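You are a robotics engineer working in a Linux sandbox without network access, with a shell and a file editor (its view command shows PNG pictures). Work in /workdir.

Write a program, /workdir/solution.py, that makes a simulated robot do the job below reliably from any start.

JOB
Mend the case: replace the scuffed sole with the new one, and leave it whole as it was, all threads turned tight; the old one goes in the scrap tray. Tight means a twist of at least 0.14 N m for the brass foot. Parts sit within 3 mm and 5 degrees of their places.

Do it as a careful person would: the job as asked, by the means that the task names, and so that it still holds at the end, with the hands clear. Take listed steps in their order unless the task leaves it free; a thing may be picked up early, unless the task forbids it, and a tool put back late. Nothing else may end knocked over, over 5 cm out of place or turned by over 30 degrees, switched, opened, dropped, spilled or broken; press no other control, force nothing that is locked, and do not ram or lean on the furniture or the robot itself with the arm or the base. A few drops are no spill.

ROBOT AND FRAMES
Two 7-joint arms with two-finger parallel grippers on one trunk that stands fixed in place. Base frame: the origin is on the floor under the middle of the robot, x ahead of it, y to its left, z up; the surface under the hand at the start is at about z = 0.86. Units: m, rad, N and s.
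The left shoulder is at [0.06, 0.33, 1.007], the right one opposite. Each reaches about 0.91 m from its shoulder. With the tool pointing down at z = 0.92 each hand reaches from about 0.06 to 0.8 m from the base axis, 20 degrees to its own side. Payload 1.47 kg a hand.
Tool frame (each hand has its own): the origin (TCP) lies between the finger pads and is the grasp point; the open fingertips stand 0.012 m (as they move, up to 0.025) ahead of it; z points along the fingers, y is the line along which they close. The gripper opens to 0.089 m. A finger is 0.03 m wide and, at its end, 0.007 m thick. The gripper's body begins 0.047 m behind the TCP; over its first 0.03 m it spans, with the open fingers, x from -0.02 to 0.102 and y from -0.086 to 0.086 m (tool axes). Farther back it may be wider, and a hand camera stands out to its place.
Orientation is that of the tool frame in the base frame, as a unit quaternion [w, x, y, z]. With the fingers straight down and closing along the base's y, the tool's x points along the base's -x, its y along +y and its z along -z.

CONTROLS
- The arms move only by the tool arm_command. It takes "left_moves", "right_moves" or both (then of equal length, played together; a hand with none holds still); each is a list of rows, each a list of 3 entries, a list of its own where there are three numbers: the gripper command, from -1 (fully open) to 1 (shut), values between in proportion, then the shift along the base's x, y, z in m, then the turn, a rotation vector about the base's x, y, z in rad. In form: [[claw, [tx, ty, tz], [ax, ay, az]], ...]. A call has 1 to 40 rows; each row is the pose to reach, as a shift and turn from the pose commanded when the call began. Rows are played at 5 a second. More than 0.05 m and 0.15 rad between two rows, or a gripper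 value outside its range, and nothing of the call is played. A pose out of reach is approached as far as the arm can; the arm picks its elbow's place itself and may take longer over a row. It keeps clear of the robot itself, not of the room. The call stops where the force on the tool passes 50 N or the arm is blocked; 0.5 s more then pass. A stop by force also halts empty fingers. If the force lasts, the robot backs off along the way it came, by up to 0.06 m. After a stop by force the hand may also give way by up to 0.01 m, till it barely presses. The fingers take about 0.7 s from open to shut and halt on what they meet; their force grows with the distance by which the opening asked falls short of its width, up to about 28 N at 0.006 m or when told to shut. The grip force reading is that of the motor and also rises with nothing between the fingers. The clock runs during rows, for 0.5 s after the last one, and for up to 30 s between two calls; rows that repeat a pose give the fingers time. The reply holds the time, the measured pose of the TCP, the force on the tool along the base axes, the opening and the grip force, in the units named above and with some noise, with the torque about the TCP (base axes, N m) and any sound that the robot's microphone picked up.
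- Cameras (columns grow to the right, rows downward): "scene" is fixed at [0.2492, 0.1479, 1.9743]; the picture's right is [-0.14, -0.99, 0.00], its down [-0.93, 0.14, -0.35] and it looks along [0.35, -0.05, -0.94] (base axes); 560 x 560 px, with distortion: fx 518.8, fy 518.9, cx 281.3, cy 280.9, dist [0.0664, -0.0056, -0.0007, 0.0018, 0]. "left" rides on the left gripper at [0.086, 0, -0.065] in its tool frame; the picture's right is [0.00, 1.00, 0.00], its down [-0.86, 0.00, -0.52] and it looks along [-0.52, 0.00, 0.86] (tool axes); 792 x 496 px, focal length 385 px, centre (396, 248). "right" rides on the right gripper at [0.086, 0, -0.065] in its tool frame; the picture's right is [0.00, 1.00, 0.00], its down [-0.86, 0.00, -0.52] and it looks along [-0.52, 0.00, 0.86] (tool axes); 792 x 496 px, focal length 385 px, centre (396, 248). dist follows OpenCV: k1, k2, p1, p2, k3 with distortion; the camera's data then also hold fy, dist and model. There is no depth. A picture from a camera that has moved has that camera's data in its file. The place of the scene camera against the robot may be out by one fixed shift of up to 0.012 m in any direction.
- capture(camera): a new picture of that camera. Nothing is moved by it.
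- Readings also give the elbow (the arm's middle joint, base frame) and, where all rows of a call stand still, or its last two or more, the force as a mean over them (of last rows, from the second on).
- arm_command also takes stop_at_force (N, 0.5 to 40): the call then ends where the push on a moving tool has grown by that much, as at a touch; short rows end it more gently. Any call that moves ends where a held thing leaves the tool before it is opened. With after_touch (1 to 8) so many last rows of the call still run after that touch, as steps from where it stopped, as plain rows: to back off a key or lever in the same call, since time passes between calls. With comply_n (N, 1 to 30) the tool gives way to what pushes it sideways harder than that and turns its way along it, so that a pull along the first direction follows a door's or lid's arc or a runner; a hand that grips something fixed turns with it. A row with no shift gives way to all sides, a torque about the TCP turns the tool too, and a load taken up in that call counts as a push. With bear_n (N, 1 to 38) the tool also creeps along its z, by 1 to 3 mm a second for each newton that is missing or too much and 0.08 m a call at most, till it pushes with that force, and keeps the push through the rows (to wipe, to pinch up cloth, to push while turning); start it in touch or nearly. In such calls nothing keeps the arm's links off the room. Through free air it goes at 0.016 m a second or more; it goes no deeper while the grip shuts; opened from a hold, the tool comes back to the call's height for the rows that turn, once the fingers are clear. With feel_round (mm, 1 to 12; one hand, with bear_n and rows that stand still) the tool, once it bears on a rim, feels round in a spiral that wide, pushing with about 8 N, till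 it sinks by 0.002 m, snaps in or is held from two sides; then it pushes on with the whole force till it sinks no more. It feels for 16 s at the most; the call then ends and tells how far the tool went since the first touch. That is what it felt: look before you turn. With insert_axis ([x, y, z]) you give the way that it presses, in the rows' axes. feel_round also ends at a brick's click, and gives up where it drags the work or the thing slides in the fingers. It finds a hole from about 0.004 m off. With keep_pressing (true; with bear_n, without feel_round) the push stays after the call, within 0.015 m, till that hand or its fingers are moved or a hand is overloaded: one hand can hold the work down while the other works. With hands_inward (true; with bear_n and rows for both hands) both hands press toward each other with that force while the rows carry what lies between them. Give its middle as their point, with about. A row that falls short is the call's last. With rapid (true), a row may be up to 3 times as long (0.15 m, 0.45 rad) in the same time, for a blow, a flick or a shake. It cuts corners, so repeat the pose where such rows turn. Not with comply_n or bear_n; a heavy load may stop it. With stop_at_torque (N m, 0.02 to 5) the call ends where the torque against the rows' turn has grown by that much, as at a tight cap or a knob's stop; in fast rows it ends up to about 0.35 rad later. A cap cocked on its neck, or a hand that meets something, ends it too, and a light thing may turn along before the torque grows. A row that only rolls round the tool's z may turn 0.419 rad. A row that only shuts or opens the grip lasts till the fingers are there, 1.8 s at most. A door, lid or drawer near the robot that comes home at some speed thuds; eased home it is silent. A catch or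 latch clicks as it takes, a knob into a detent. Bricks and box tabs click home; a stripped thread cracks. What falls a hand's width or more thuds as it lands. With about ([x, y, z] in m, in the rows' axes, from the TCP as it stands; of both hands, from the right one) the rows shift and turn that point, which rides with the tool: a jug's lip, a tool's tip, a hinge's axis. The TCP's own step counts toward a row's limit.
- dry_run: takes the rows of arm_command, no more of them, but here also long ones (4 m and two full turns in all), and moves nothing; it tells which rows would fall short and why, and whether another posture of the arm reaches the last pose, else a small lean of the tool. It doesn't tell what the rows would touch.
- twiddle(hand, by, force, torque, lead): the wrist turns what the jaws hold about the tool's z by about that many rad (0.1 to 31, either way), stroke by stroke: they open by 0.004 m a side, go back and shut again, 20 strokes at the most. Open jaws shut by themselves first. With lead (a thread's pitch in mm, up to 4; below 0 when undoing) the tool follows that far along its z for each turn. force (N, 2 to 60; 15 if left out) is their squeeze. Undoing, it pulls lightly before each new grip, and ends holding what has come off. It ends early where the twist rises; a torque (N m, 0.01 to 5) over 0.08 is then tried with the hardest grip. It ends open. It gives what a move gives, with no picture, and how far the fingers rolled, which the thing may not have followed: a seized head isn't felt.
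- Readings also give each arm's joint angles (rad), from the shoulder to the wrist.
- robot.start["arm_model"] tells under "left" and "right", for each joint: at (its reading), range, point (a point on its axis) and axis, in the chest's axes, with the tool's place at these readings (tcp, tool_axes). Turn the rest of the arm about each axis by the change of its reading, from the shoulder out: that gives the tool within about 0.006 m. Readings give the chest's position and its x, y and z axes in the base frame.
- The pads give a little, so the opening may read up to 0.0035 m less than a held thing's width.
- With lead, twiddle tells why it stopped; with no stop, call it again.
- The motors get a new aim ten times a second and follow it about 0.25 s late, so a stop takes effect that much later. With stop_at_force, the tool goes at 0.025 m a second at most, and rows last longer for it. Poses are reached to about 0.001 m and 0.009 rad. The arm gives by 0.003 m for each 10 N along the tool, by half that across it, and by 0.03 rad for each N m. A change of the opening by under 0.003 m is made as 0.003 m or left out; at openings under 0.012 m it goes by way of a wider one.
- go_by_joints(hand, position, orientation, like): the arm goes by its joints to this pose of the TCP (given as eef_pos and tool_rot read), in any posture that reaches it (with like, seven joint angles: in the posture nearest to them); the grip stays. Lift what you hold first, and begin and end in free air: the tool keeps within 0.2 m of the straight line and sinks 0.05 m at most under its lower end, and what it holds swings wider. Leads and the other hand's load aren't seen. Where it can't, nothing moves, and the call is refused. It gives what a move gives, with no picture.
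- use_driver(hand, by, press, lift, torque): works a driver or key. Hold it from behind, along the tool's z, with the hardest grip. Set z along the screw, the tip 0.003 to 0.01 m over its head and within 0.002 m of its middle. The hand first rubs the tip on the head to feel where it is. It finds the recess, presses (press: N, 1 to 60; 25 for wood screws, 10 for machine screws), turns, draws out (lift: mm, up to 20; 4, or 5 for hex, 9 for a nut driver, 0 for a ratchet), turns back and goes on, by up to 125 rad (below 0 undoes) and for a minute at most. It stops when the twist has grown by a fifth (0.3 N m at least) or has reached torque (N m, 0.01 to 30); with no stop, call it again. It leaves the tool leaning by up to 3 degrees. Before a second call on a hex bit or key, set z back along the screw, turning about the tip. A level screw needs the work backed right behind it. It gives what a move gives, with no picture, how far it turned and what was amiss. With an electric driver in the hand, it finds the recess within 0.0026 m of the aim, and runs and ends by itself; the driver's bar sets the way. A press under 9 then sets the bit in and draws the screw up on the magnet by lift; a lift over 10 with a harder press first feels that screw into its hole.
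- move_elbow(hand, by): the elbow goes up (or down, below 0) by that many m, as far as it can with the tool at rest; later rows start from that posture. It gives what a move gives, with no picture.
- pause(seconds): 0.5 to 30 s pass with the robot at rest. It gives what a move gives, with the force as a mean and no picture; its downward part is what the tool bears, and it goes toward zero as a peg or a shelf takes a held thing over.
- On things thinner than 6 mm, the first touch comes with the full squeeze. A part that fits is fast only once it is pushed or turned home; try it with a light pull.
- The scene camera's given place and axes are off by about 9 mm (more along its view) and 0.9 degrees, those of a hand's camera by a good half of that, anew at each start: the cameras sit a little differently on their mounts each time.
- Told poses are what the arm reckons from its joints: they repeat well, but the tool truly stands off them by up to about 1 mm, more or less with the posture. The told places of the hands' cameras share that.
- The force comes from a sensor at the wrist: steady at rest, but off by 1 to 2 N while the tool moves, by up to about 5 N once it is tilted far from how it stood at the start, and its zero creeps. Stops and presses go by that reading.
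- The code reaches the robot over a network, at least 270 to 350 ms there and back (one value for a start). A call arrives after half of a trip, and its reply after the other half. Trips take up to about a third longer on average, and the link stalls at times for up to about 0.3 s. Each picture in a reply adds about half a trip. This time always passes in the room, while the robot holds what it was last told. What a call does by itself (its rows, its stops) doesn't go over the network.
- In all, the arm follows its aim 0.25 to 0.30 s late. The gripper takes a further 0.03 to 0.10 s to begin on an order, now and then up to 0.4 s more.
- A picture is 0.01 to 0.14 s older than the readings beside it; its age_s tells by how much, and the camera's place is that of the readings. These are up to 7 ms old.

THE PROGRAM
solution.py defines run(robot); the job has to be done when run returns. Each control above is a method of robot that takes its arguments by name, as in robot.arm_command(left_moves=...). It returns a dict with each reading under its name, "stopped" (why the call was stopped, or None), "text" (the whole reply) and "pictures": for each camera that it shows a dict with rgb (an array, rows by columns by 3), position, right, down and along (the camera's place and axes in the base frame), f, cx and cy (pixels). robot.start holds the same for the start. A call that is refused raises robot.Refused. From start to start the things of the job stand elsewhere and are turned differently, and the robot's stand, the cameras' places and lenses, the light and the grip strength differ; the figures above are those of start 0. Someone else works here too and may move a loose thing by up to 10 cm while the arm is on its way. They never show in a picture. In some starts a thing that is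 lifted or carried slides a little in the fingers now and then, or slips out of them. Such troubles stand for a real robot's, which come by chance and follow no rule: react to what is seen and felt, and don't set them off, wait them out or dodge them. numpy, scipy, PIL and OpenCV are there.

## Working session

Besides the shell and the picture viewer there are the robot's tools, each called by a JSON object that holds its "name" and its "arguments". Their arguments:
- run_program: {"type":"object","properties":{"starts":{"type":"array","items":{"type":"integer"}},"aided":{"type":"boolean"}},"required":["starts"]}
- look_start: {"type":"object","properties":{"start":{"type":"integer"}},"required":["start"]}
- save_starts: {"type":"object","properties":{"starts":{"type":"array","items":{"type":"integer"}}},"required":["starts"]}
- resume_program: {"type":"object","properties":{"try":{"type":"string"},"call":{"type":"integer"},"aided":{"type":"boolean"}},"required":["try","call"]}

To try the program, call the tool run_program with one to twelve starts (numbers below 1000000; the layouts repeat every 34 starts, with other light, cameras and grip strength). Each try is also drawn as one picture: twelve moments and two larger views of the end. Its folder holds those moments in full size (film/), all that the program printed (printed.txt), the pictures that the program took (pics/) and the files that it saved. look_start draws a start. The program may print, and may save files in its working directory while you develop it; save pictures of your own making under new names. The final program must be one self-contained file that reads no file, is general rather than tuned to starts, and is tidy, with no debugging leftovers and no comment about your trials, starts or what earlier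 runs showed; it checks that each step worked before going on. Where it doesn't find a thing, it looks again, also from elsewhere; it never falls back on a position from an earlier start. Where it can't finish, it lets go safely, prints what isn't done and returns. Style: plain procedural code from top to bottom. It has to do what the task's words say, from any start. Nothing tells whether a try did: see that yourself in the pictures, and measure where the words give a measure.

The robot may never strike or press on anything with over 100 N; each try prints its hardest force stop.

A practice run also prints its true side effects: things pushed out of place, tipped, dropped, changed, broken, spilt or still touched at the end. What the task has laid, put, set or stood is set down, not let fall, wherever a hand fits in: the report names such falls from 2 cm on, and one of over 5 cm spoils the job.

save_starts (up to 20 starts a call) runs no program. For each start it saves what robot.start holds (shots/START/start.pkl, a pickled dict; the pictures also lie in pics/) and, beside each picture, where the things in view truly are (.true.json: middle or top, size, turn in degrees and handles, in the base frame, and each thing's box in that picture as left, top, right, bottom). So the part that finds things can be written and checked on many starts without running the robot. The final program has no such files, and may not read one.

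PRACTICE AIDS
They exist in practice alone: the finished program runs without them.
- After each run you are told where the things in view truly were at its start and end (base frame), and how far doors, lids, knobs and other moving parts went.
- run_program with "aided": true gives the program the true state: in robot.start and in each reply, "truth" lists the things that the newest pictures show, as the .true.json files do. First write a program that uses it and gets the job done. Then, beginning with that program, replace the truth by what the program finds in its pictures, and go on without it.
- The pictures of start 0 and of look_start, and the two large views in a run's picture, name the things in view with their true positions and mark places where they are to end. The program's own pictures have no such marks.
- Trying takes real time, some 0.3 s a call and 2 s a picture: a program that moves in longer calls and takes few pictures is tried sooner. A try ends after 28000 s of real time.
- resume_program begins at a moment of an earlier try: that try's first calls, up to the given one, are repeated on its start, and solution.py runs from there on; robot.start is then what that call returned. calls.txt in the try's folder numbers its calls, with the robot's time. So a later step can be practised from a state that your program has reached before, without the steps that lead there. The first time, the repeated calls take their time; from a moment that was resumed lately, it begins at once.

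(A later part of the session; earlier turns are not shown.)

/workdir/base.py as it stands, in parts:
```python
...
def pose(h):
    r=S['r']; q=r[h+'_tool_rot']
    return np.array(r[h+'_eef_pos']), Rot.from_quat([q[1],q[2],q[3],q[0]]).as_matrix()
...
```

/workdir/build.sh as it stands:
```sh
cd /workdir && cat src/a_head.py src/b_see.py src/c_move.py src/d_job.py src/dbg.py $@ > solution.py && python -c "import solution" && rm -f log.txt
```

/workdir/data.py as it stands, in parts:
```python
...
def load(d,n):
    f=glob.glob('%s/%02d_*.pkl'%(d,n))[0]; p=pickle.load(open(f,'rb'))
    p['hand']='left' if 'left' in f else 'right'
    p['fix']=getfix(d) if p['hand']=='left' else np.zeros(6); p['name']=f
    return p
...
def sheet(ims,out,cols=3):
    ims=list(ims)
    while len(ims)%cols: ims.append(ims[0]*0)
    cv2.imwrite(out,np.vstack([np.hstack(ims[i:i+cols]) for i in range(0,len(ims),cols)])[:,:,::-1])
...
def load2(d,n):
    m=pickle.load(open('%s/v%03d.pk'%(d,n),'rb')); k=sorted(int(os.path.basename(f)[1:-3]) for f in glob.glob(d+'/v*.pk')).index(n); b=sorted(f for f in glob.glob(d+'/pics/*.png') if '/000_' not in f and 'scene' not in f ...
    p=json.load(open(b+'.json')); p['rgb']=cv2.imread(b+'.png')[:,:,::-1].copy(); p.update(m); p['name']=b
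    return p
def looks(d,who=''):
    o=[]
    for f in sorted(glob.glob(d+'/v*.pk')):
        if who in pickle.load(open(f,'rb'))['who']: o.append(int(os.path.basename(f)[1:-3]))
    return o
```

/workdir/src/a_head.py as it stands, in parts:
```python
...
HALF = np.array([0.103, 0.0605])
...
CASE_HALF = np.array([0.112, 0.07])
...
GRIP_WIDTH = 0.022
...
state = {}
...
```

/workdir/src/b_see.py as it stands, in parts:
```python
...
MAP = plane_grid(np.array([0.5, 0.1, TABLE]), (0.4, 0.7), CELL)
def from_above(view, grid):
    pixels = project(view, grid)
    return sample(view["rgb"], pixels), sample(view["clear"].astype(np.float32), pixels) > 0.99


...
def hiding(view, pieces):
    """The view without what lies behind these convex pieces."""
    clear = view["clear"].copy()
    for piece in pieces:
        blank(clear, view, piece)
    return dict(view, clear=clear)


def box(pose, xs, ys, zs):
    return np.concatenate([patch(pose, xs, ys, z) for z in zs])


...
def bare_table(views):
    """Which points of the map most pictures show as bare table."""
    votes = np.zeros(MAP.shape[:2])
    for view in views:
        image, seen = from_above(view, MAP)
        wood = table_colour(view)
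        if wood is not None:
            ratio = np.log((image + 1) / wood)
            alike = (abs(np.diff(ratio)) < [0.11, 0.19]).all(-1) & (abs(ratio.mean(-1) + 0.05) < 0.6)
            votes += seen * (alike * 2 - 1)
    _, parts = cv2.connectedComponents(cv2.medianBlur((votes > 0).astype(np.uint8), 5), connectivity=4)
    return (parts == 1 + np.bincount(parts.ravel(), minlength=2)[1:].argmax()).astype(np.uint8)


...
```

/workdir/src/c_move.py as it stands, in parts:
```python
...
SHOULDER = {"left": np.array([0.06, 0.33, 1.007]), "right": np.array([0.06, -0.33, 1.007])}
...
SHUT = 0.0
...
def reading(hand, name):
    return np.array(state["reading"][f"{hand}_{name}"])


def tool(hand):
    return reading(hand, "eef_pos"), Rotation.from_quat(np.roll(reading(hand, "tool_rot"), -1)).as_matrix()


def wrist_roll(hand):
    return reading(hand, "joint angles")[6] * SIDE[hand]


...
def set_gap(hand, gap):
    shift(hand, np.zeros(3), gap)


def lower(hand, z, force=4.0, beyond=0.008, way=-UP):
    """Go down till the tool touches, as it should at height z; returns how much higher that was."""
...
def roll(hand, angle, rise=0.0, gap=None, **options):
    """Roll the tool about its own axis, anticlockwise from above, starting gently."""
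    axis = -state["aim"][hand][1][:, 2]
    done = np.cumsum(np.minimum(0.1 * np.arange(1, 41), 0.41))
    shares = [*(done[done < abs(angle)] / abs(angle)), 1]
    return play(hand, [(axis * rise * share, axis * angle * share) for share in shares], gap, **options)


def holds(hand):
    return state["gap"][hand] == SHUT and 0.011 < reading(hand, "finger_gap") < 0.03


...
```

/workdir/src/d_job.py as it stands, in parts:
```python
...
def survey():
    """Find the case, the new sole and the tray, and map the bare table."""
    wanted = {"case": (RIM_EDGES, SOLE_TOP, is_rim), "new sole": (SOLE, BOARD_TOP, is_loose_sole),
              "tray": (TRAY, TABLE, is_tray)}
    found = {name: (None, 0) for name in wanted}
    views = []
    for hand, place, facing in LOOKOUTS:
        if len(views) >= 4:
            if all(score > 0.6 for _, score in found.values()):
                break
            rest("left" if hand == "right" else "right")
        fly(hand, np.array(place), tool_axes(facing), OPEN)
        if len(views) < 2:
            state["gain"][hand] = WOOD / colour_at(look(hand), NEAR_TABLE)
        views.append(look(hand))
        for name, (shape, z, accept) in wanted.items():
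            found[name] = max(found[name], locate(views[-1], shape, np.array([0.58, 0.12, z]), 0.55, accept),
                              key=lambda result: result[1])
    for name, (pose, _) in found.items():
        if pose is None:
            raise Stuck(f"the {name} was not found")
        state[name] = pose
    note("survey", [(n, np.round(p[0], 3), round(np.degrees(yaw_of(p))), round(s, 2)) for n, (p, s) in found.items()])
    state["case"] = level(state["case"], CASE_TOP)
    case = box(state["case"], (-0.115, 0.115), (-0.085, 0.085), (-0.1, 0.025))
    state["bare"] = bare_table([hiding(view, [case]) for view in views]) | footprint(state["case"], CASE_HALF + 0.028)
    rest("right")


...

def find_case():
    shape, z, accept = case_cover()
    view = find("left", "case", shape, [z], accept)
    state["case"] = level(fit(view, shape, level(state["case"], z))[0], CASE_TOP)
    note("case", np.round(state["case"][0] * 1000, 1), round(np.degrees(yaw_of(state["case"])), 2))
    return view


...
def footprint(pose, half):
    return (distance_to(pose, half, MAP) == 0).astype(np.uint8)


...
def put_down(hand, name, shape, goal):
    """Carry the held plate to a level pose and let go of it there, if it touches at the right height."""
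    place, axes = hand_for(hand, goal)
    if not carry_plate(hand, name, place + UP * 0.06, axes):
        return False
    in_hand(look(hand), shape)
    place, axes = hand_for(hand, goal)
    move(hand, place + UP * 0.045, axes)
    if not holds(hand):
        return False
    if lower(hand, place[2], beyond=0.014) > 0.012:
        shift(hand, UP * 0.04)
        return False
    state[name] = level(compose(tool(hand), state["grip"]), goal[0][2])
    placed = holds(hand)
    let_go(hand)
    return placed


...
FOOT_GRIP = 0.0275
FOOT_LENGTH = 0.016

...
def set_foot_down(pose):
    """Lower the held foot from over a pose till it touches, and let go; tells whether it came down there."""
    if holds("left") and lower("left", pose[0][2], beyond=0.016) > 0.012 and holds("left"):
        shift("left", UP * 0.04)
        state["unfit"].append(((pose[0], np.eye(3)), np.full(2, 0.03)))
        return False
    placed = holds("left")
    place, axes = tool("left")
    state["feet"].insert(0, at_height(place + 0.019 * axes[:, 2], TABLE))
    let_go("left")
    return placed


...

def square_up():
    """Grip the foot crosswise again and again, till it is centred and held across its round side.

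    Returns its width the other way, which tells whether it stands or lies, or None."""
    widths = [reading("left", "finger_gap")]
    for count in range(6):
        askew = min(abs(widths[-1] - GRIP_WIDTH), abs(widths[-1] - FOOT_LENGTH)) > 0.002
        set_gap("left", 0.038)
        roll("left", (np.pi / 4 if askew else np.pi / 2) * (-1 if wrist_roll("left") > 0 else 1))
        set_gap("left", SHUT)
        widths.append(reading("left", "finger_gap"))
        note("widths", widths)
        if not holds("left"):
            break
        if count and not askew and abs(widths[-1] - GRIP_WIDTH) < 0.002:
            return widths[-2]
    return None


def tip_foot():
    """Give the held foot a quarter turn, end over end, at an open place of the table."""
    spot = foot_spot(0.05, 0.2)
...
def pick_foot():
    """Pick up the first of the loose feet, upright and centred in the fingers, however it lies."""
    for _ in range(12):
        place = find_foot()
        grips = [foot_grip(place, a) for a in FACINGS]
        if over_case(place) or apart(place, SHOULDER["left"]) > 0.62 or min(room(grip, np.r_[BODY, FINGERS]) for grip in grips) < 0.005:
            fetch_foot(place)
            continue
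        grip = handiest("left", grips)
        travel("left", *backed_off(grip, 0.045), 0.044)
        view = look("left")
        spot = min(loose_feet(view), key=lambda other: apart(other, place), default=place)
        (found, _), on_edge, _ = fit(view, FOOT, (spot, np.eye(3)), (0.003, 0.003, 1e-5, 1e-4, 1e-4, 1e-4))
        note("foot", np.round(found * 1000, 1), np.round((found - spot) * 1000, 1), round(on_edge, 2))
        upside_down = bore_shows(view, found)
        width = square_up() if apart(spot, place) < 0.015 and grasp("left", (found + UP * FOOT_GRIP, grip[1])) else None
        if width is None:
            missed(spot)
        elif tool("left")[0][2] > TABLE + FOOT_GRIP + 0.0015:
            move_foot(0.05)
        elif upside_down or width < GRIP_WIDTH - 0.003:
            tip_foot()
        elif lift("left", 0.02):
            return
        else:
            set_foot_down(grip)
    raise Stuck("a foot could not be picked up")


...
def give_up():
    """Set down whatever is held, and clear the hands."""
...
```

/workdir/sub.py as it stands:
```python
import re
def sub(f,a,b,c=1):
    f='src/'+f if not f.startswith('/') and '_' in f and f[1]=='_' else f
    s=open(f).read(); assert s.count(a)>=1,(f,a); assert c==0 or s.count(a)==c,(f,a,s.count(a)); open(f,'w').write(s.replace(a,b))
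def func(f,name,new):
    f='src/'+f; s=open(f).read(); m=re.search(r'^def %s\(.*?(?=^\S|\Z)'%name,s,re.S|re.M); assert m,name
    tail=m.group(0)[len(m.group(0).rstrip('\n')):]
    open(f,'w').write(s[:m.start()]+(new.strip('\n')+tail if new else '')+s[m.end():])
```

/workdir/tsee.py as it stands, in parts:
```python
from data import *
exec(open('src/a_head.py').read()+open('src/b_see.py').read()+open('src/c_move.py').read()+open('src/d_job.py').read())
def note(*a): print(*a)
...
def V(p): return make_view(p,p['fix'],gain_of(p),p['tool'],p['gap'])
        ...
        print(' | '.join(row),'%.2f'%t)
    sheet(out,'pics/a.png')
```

```bash
cd /workdir && python - <<'E'
from sub import *
func('d_job.py','square_up','''
def square_up():
    """Grip the foot from side after side, till it is centred and held across its round side.

    Returns its width crosswise to that, which tells whether it stands or lies, or None."""
    width, angle = reading("left", "finger_gap"), np.pi / 2
    for count in range(14):
        set_gap("left", 0.038)
        roll("left", angle - np.pi * (wrist_roll("left") + angle > 1.6))
        set_gap("left", SHUT)
        if not holds("left"):
            break
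        before, width = width, reading("left", "finger_gap")
        note("widths", before, width)
        standing = abs(width - before) < 0.001 and width > LYING
        square = angle > 1 and width < GRIP_WIDTH + 0.0008 and (standing or before < LYING < width)
        if square and count:
            return before
        angle = np.pi / 2 if square or angle < 1 or width < LYING else np.pi / 6
    return None
''')
sub('d_job.py','FOOT_LENGTH = 0.016','LYING = 0.0175  # an opening under this holds a foot end to end')
sub('d_job.py','width < GRIP_WIDTH - 0.003:','width < LYING:')
sub('d_job.py','lower("left", pose[0][2], beyond=0.016) > 0.012 and','abs(lower("left", pose[0][2], beyond=0.016)) > 0.012 and')
sub('d_job.py','''    if lower(hand, place[2], beyond=0.014) > 0.012:''','''    if abs(lower(hand, place[2], beyond=0.016)) > 0.012:''')
sub('b_see.py','''            votes += seen * (alike * 2 - 1)''','''            sheen = (ratio > [-0.03, 0.03, 0.03]).all(-1)
            votes += seen * ((alike | sheen) * 2 - 1)''')
E
cat > t12.py <<'E'
from tsee import *
import sys,tsee
out=[]
for d in sys.argv[1:]:
    ps=[load2(d,n) for n in looks(d,'survey')]
    if 'gain' in ps[0]['state']: ps=[ps[1]]+ps[3:]
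    for p in ps: p['fix']=np.zeros(6)
    c=load2(d,looks(d,'find_case')[0])['case']
    case = box(c, (-0.115, 0.115), (-0.085, 0.085), (-0.1, 0.025))
    vs=[V(p) for p in ps]; b=bare_table([hiding(v,[case]) for v in vs])|footprint(c,CASE_HALF+0.028)
    im=np.zeros(MAP.shape)
    for v in vs[::-1]:
        i,s=from_above(v,MAP); im[s]=i[s]
    im[b==0]=im[b==0]*0.4+[0,0,140]
    im=np.ascontiguousarray(np.clip(im,0,255).transpose(1,0,2)[::-1,::-1]).astype(np.uint8); cv2.putText(im,d.split('start')[1],(2,12),0,.45,(255,255,255),1); out.append(im)
sheet(out,'pics/a.png',6)
E
python t12.py runs/017_* runs/012_* runs/013_start{4,7,13,14,16,18,19,20,21} runs/010_start{9,32}
```

```text
Traceback (most recent call last):
  File "/workdir/t12.py", line 6, in <module>
    if 'gain' in ps[0]['state']: ps=[ps[1]]+ps[3:]
                 ~~~~~^^^^^^^^^
KeyError: 'state'
```

View /workdir/pics/a.png

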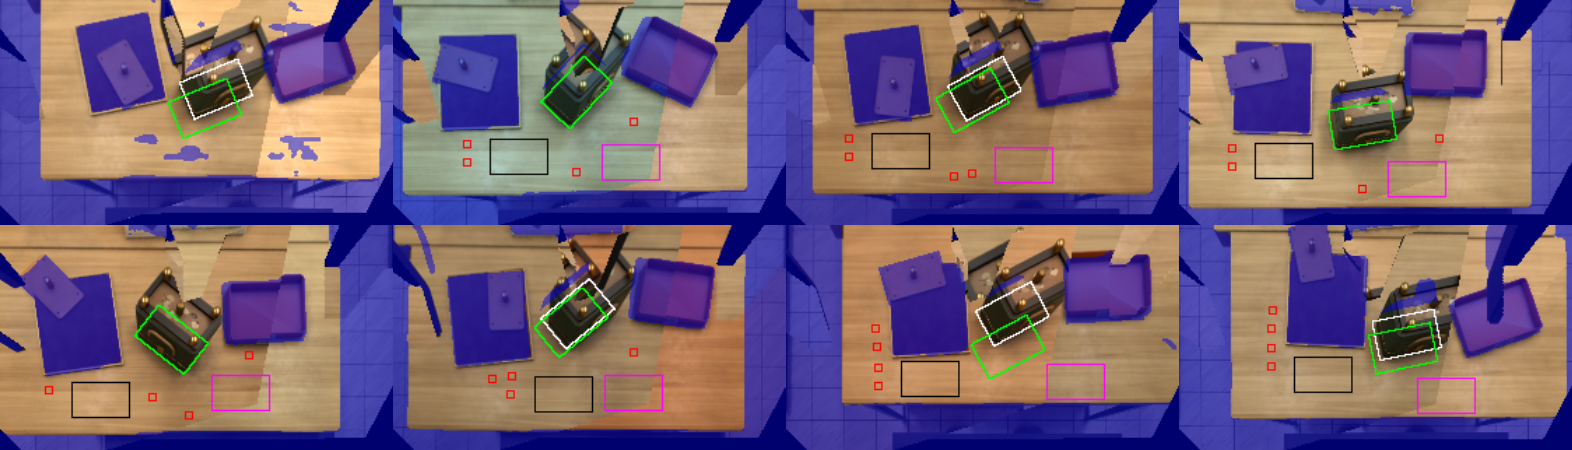

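```bash
cd /workdir && sed -i "s/ps\[0\]\['state'\]/ps[0].get('state',{})/" t12.py && python t12.py runs/017_* runs/012_* runs/013_start{4,7,13,14,16,18,19,20,21} runs/010_start{9,32}
```

```text
(no output)
```

View /workdir/pics/a.png

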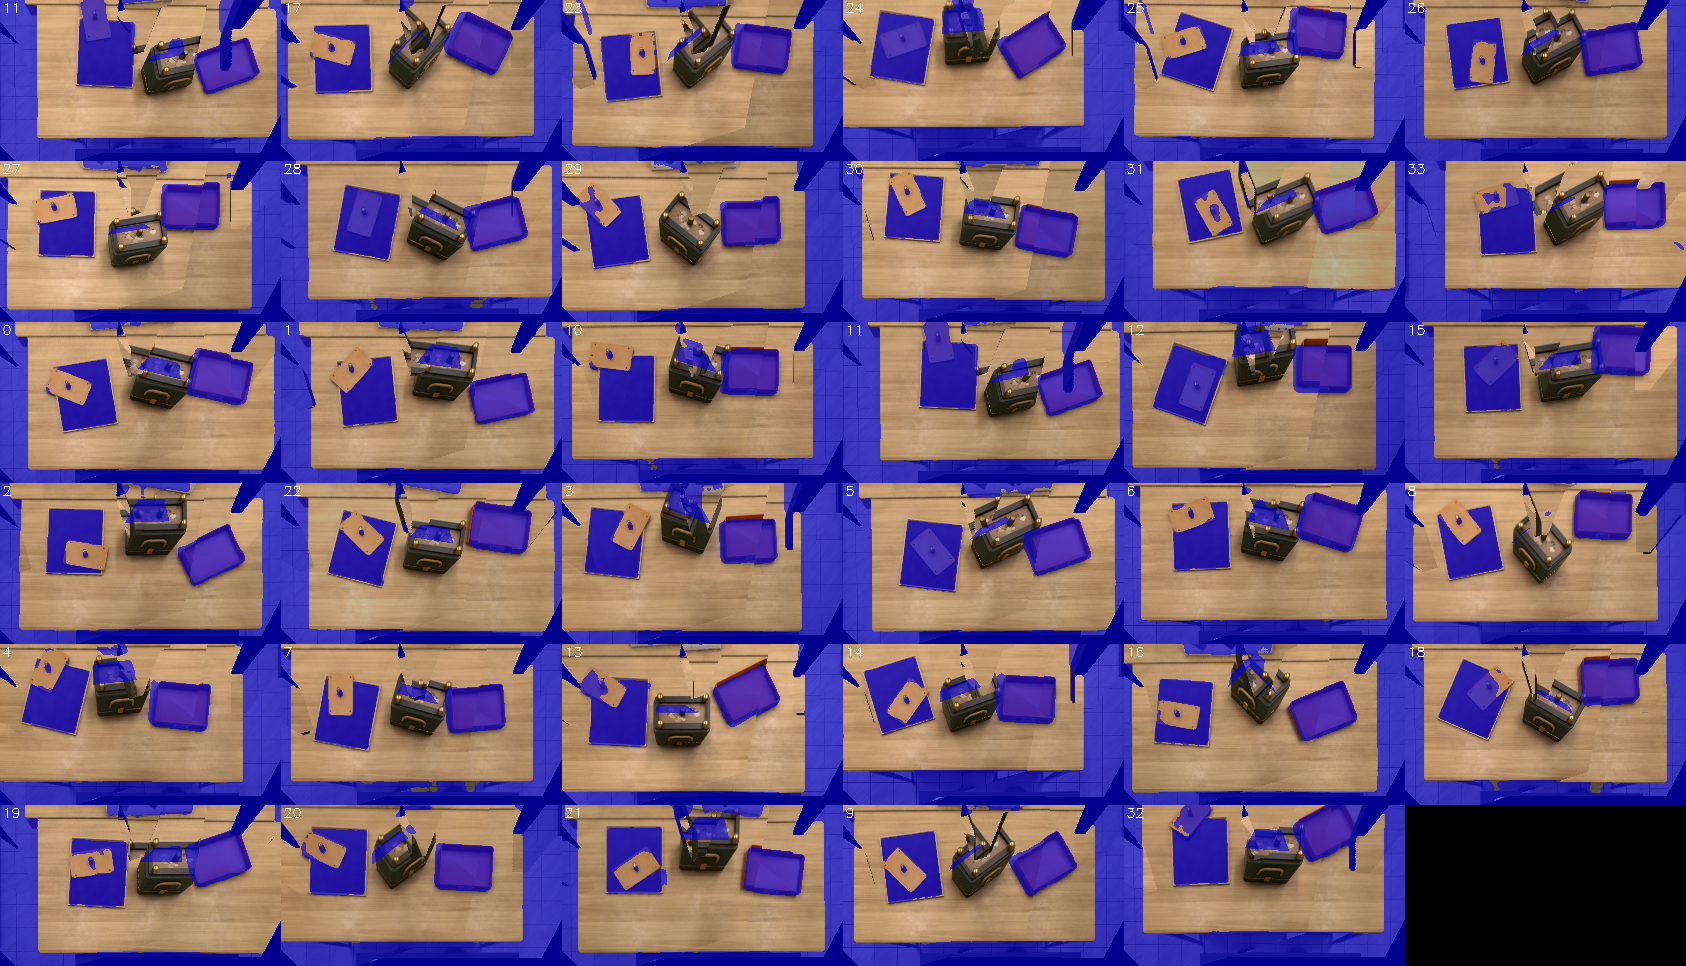

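```bash
cd /workdir && python - <<'E'
from sub import *
sub('d_job.py','''| footprint(state["case"], CASE_HALF + 0.028)
''','''| footprint(state["case"], CASE_HALF + 0.028)
    state["bare"] &= 1 - footprint(state["new sole"], HALF + 0.01)
''')
E
cat > res.py <<'E'
# python res.py run_dir look_number "code" : writes src/x5.py, which resumes with the state saved at that look
import sys,pickle,base64,zlib
d,n,code=sys.argv[1:4]
p=pickle.load(open('runs/%s/v%03d.pk'%(d,int(n)),'rb')); s=p['state']; s['bare']=pickle.load(open('runs/%s/bare.pk'%d,'rb'))
blob=base64.b64encode(zlib.compress(pickle.dumps(s))).decode()
open('src/x5.py','w').write('''

def _run0(robot):
    import base64, zlib
    state.update(_pk.loads(zlib.decompress(base64.b64decode("%s"))))
    state.update(robot=robot, reading=robot.start)
    state["aim"] = {hand: tool(hand) for hand in SHOULDER}
    try:
        %s
        print("Done")
    except Stuck as e:
        print("Stuck", e); give_up()
'''%(blob,code))
E
grep -n "look" runs/017_start28/log.txt | tail -3; python res.py 017_start28 177 "take_rim_off(); take_old_sole_off(); scrap_old_sole(); put_new_sole_on(); put_rim_on()"
```

```text
198:#143 look left look<unscrew<g
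240:#177 look left look<find<find_case
246:#180 look left look<pick_plate<pick_rim
```

```bash
cd /workdir && sh build.sh src/x4.py src/x5.py && echo ok
```

```text
ok
```

{"name": "resume_program", "arguments": {"try": "017_start28", "call": 177, "aided": true}}

```text
start 28: the program ran to its end; ended at 964 s after 265 calls; force stops 0; side effects: none; picture: runs/018_start28/film.png
truly, at the start (base frame, m): green vanity case middle [0.504, 0.053, 0.92], turned -116.0 degrees; new sole middle [0.626, 0.378, 0.882], turned -17.0 degrees; guard rim middle [0.508, 0.051, 0.968], turned -116.0 degrees; brass foot middle [0.502, 0.146, 0.98], turned -116.0 degrees; brass foot middle [0.429, -0.001, 0.98], turned -116.0 degrees; brass foot middle [0.587, 0.104, 0.98], turned -116.0 degrees; brass foot middle [0.514, -0.043, 0.98], turned -116.0 degrees; scuffed sole middle [0.508, 0.051, 0.974], turned -116.0 degrees; scrap tray top [0.57, -0.264, 0.863], turned -76.0 degrees; scrap tray middle [0.57, -0.264, 0.875], turned -76.0 degrees; repair board middle [0.588, 0.367, 0.864], turned -101.0 degrees
truly, at the end (base frame, m): green vanity case middle [0.503, 0.053, 0.92], turned -116.0 degrees; new sole middle [0.543, 0.217, 0.939], turned -111.0 degrees; guard rim middle [0.306, 0.165, 0.863], turned -90.0 degrees; brass foot middle [0.36, 0.35, 0.868], turned -27.0 degrees; brass foot middle [0.295, 0.38, 0.868], turned 23.0 degrees; brass foot middle [0.311, 0.445, 0.868], turned -40.0 degrees; brass foot middle [0.375, 0.415, 0.868], turned -9.0 degrees; scuffed sole middle [0.57, -0.264, 0.878], turned -76.0 degrees; scrap tray top [0.57, -0.264, 0.863], turned -76.0 degrees; repair board middle [0.588, 0.367, 0.864], turned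 -101.0 degrees
rf [(863, 0)]; of [(991, 9)]; oe [(890, 14)]; nn [(939, 36)]; Stuck the new sole was not found
```

```bash
cd /workdir && grep "DROP\|     find\|     close\|^<<\|in hand" runs/018_start28/log.txt | sed 's/array//g; s/;.*//; s/\[{.*//' | cut -c1-130; python - <<'E'
from tsee import *
d='runs/018_start28'; L=looks(d,'put_new_sole_on')+looks(d,'find_plate'); L=sorted(set(L))[-6:]; print(L)
E
ls runs/018_start28/pics | tail -14 | grep png | tr '\n' ' '
```

```text
     find case (([507. ,  51.4, 964.5]), np.float64(64.39), 0) 0.98
     close rim [507.6  51.8 964.8] 64.36 0 0.94
<< pick_rim True case 503 53 920 -116/0
     DROP take_rim_off 0.73 [ 351.  140. 1024.] 
<< put_down False case 503 53 920 -116/0
     find rim (([384.6, 111.9, 859.6]), np.float64(65.7), 0) 0.81
     find rim (([384.9, 111.7, 859.5]), np.float64(65.71), 0) 0.9
     close rim [385.4 111.9 859.5] 65.63 0 0.95
<< pick_rim True case 503 53 920 -116/0
     in hand [ 0.01 -0.1  -0.87] [0.25 0.03 0.18] 0.95
<< put_down True case 504 53 920 -116/0
     find case (([508.2,  51. , 963.3]), np.float64(64.72), 1) 0.92
     close old sole [507.4  50.5 960.5] 64.56 0 0.93
<< pick_sole True case 504 53 920 -116/0
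     DROP take_old_sole_off 0.33 [ 433.  -33. 1020.] 
<< put_down False case 504 53 920 -116/0
     find old sole (([464.9,   3.9, 976.2]), np.float64(73.75), 9) 0.95
     find old sole (([465.1,   4.1, 976.7]), np.float64(73.83), 9) 0.96
     close old sole [465.9   5.3 976. ] 73.86 9 0.95
<< pick_sole True case 504 53 920 -116/0
     in hand [-0.54 -0.6   0.59] [-0.58 -0.49 -0.11] 0.95
<< put_down True case 504 53 920 -116/0
     find old sole (([ 301.3, -185. ,  861.5]), np.float64(89.7), 1) 1.0
<< calibrate True case 504 53 920 -116/0
     find tray (([ 568.7, -263.2,  857.2]), np.float64(103.63), 1) 0.91
     find old sole (([ 304.4, -181.1,  859.1]), np.float64(89.31), 0) 1.0
     close old sole [ 308.7 -168.3  878.5] 89.77 2 0.32
<< pick_sole False case 504 53 920 -116/0
     find tray (([ 568.6, -263.9,  857.3]), np.float64(103.59), 1) 0.91
     find old sole (([ 284.6, -260.4,  859.4]), np.float64(87.42), 0) 0.91
     find old sole (([ 284.7, -260.5,  858.9]), np.float64(87.5), 0) 0.86
     close old sole [ 284.2 -260.7  858.4] 87.55 0 0.97
<< pick_sole True case 504 53 920 -116/0
     DROP scrap_old_sole 0.62 [ 472. -263. 1018.] 
<< put_down False case 504 53 920 -116/0
     find tray (([ 568.1, -264.4,  857.6]), np.float64(103.69), 1) 0.85
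     find old sole (([ 415.4, -263.6,  875.3]), np.float64(-82.86), 14) 0.95
     find old sole (([ 414.7, -263.6,  874.9]), np.float64(-82.79), 15) 0.92
     close old sole [ 415.1 -263.7  875.3] 97.06 14 0.98
<< pick_sole True case 504 53 920 -116/0
     in hand [ 0.89  1.06 -0.04] [-0.23  0.11  0.26] 0.99
<< put_down True case 504 53 920 -116/0
     find tray (([ 569.1, -263.6,  857.3]), np.float64(103.77), 1) 0.79
     find old sole (([ 307.1, -179.6,  859.2]), np.float64(90.07), 0) 0.97
     close old sole [ 306.4 -179.6  858.5] 90.13 0 1.0
<< pick_sole True case 504 53 920 -116/0
     in hand [ 0.6   0.03 -0.03] [-0.05 -0.   -0.07] 0.95
<< put_down True case 504 53 920 -116/0
     find tray (([ 568.9, -263.7,  857.3]), np.float64(103.65), 1) 0.9
     find old sole (([ 568.9, -263.5,  861.7]), np.float64(103.93), 1) 0.96
     find new sole (([625.6, 377. , 867.3]), np.float64(162.75), 0) 1.0
     find case (([507.4,  51.3, 959.5]), np.float64(64.49), 0) 0.97
     close new sole [625.8 377.2 867.5] 162.71 0 0.93
<< pick_sole True case 504 53 920 -116/0
     DROP put_new_sole_on 0.81 [ 515.  109. 1019.] 
<< fit_over_studs  case 503 53 920 -116/0
     find new sole (([502.9,  60.5, 952.5]), np.float64(64.56), 1) 0.64
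     find new sole (([495.7,  42.8, 972.5]), np.float64(-117.07), 14) 0.56
     close new sole [503.1  46.3 968.3] 64.52 4 0.98
<< pick_sole False case 503 53 920 -116/0
     find new sole (([496.9,  18.8, 981.7]), np.float64(-115.52), 25) 0.53
     close new sole [497.1  20.9 985.5] 64.42 23 0.47
<< pick_sole False case 503 53 920 -116/0
     find new sole (([497.7,  50.2, 955.5]), np.float64(64.29), 3) 0.59
     find new sole (([361.7, 159. , 868.7]), np.float64(71.37), 11) 0.6
     find new sole (([281.9, 164.2, 861. ]), np.float64(90.05), 1) 0.86
     find new sole (([282.4, 164. , 863.4]), np.float64(90.12), 1) 0.75
     find case (([507. ,  51.3, 959.4]), np.float64(64.52), 0) 0.85
     close new sole [282.5 164.7 861.1] 90.13 1 0.61
<< pick_sole False case 503 53 920 -116/0
     find new sole (([282.5, 164.7, 862.4]), np.float64(90.16), 2) 0.63
     find case (([507.2,  51.3, 959.6]), np.float64(64.55), 0) 0.84
     close new sole [282.4 164.6 861.1] 90.18 1 0.62
<< pick_sole False case 503 53 920 -116/0
     find new sole (([282.5, 164.5, 862.8]), np.float64(-89.91), 2) 0.61
     find case (([507.2,  51.5, 959.5]), np.float64(64.61), 0) 0.86
     close new sole [282.7 164.4 861. ] 90.09 0 0.62
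<< pick_sole False case 503 53 920 -116/0
     find new sole (([258.3, 204.7, 913.9]), np.float64(-91.79), 56) 0.66
     find new sole (([198.8, 192.2, 926.5]), np.float64(90.17), 79) 0.7
     find new sole (([233.8, 162. , 922.4]), np.float64(-89.65), 75) 0.79
     find new sole (([193.9, 146.5, 919.4]), np.float64(90.57), 74) 0.63
     find new sole (([240.6, 153.7, 956.9]), np.float64(-89.74), 74) 0.74
     find new sole (([276.6, 165.2, 862.3]), np.float64(89.96), 5) 0.61
     find new sole (([254.5, 129.1, 916.5]), np.float64(-89.54), 61) 0.8
     find new sole (([196.7, 128.4, 929.4]), np.float64(90.2), 78) 0.69
     find new sole (([242.9, 128.3, 962.6]), np.float64(-89.95), 74) 0.75
     find new sole (([192.6, 193.7, 926.7]), np.float64(89.75), 74) 0.61
     find new sole (([239.7, 192.6, 956.9]), np.float64(-89.93), 74) 0.72
     find new sole (([187.6, 219.7, 951.8]), np.float64(89.88), 74) 0.67
[249, 251, 253, 255, 257, 259]
481_left.png 483_left.png 485_left.png 488_left.png 490_left.png 492_left.png 494_left.png 
```

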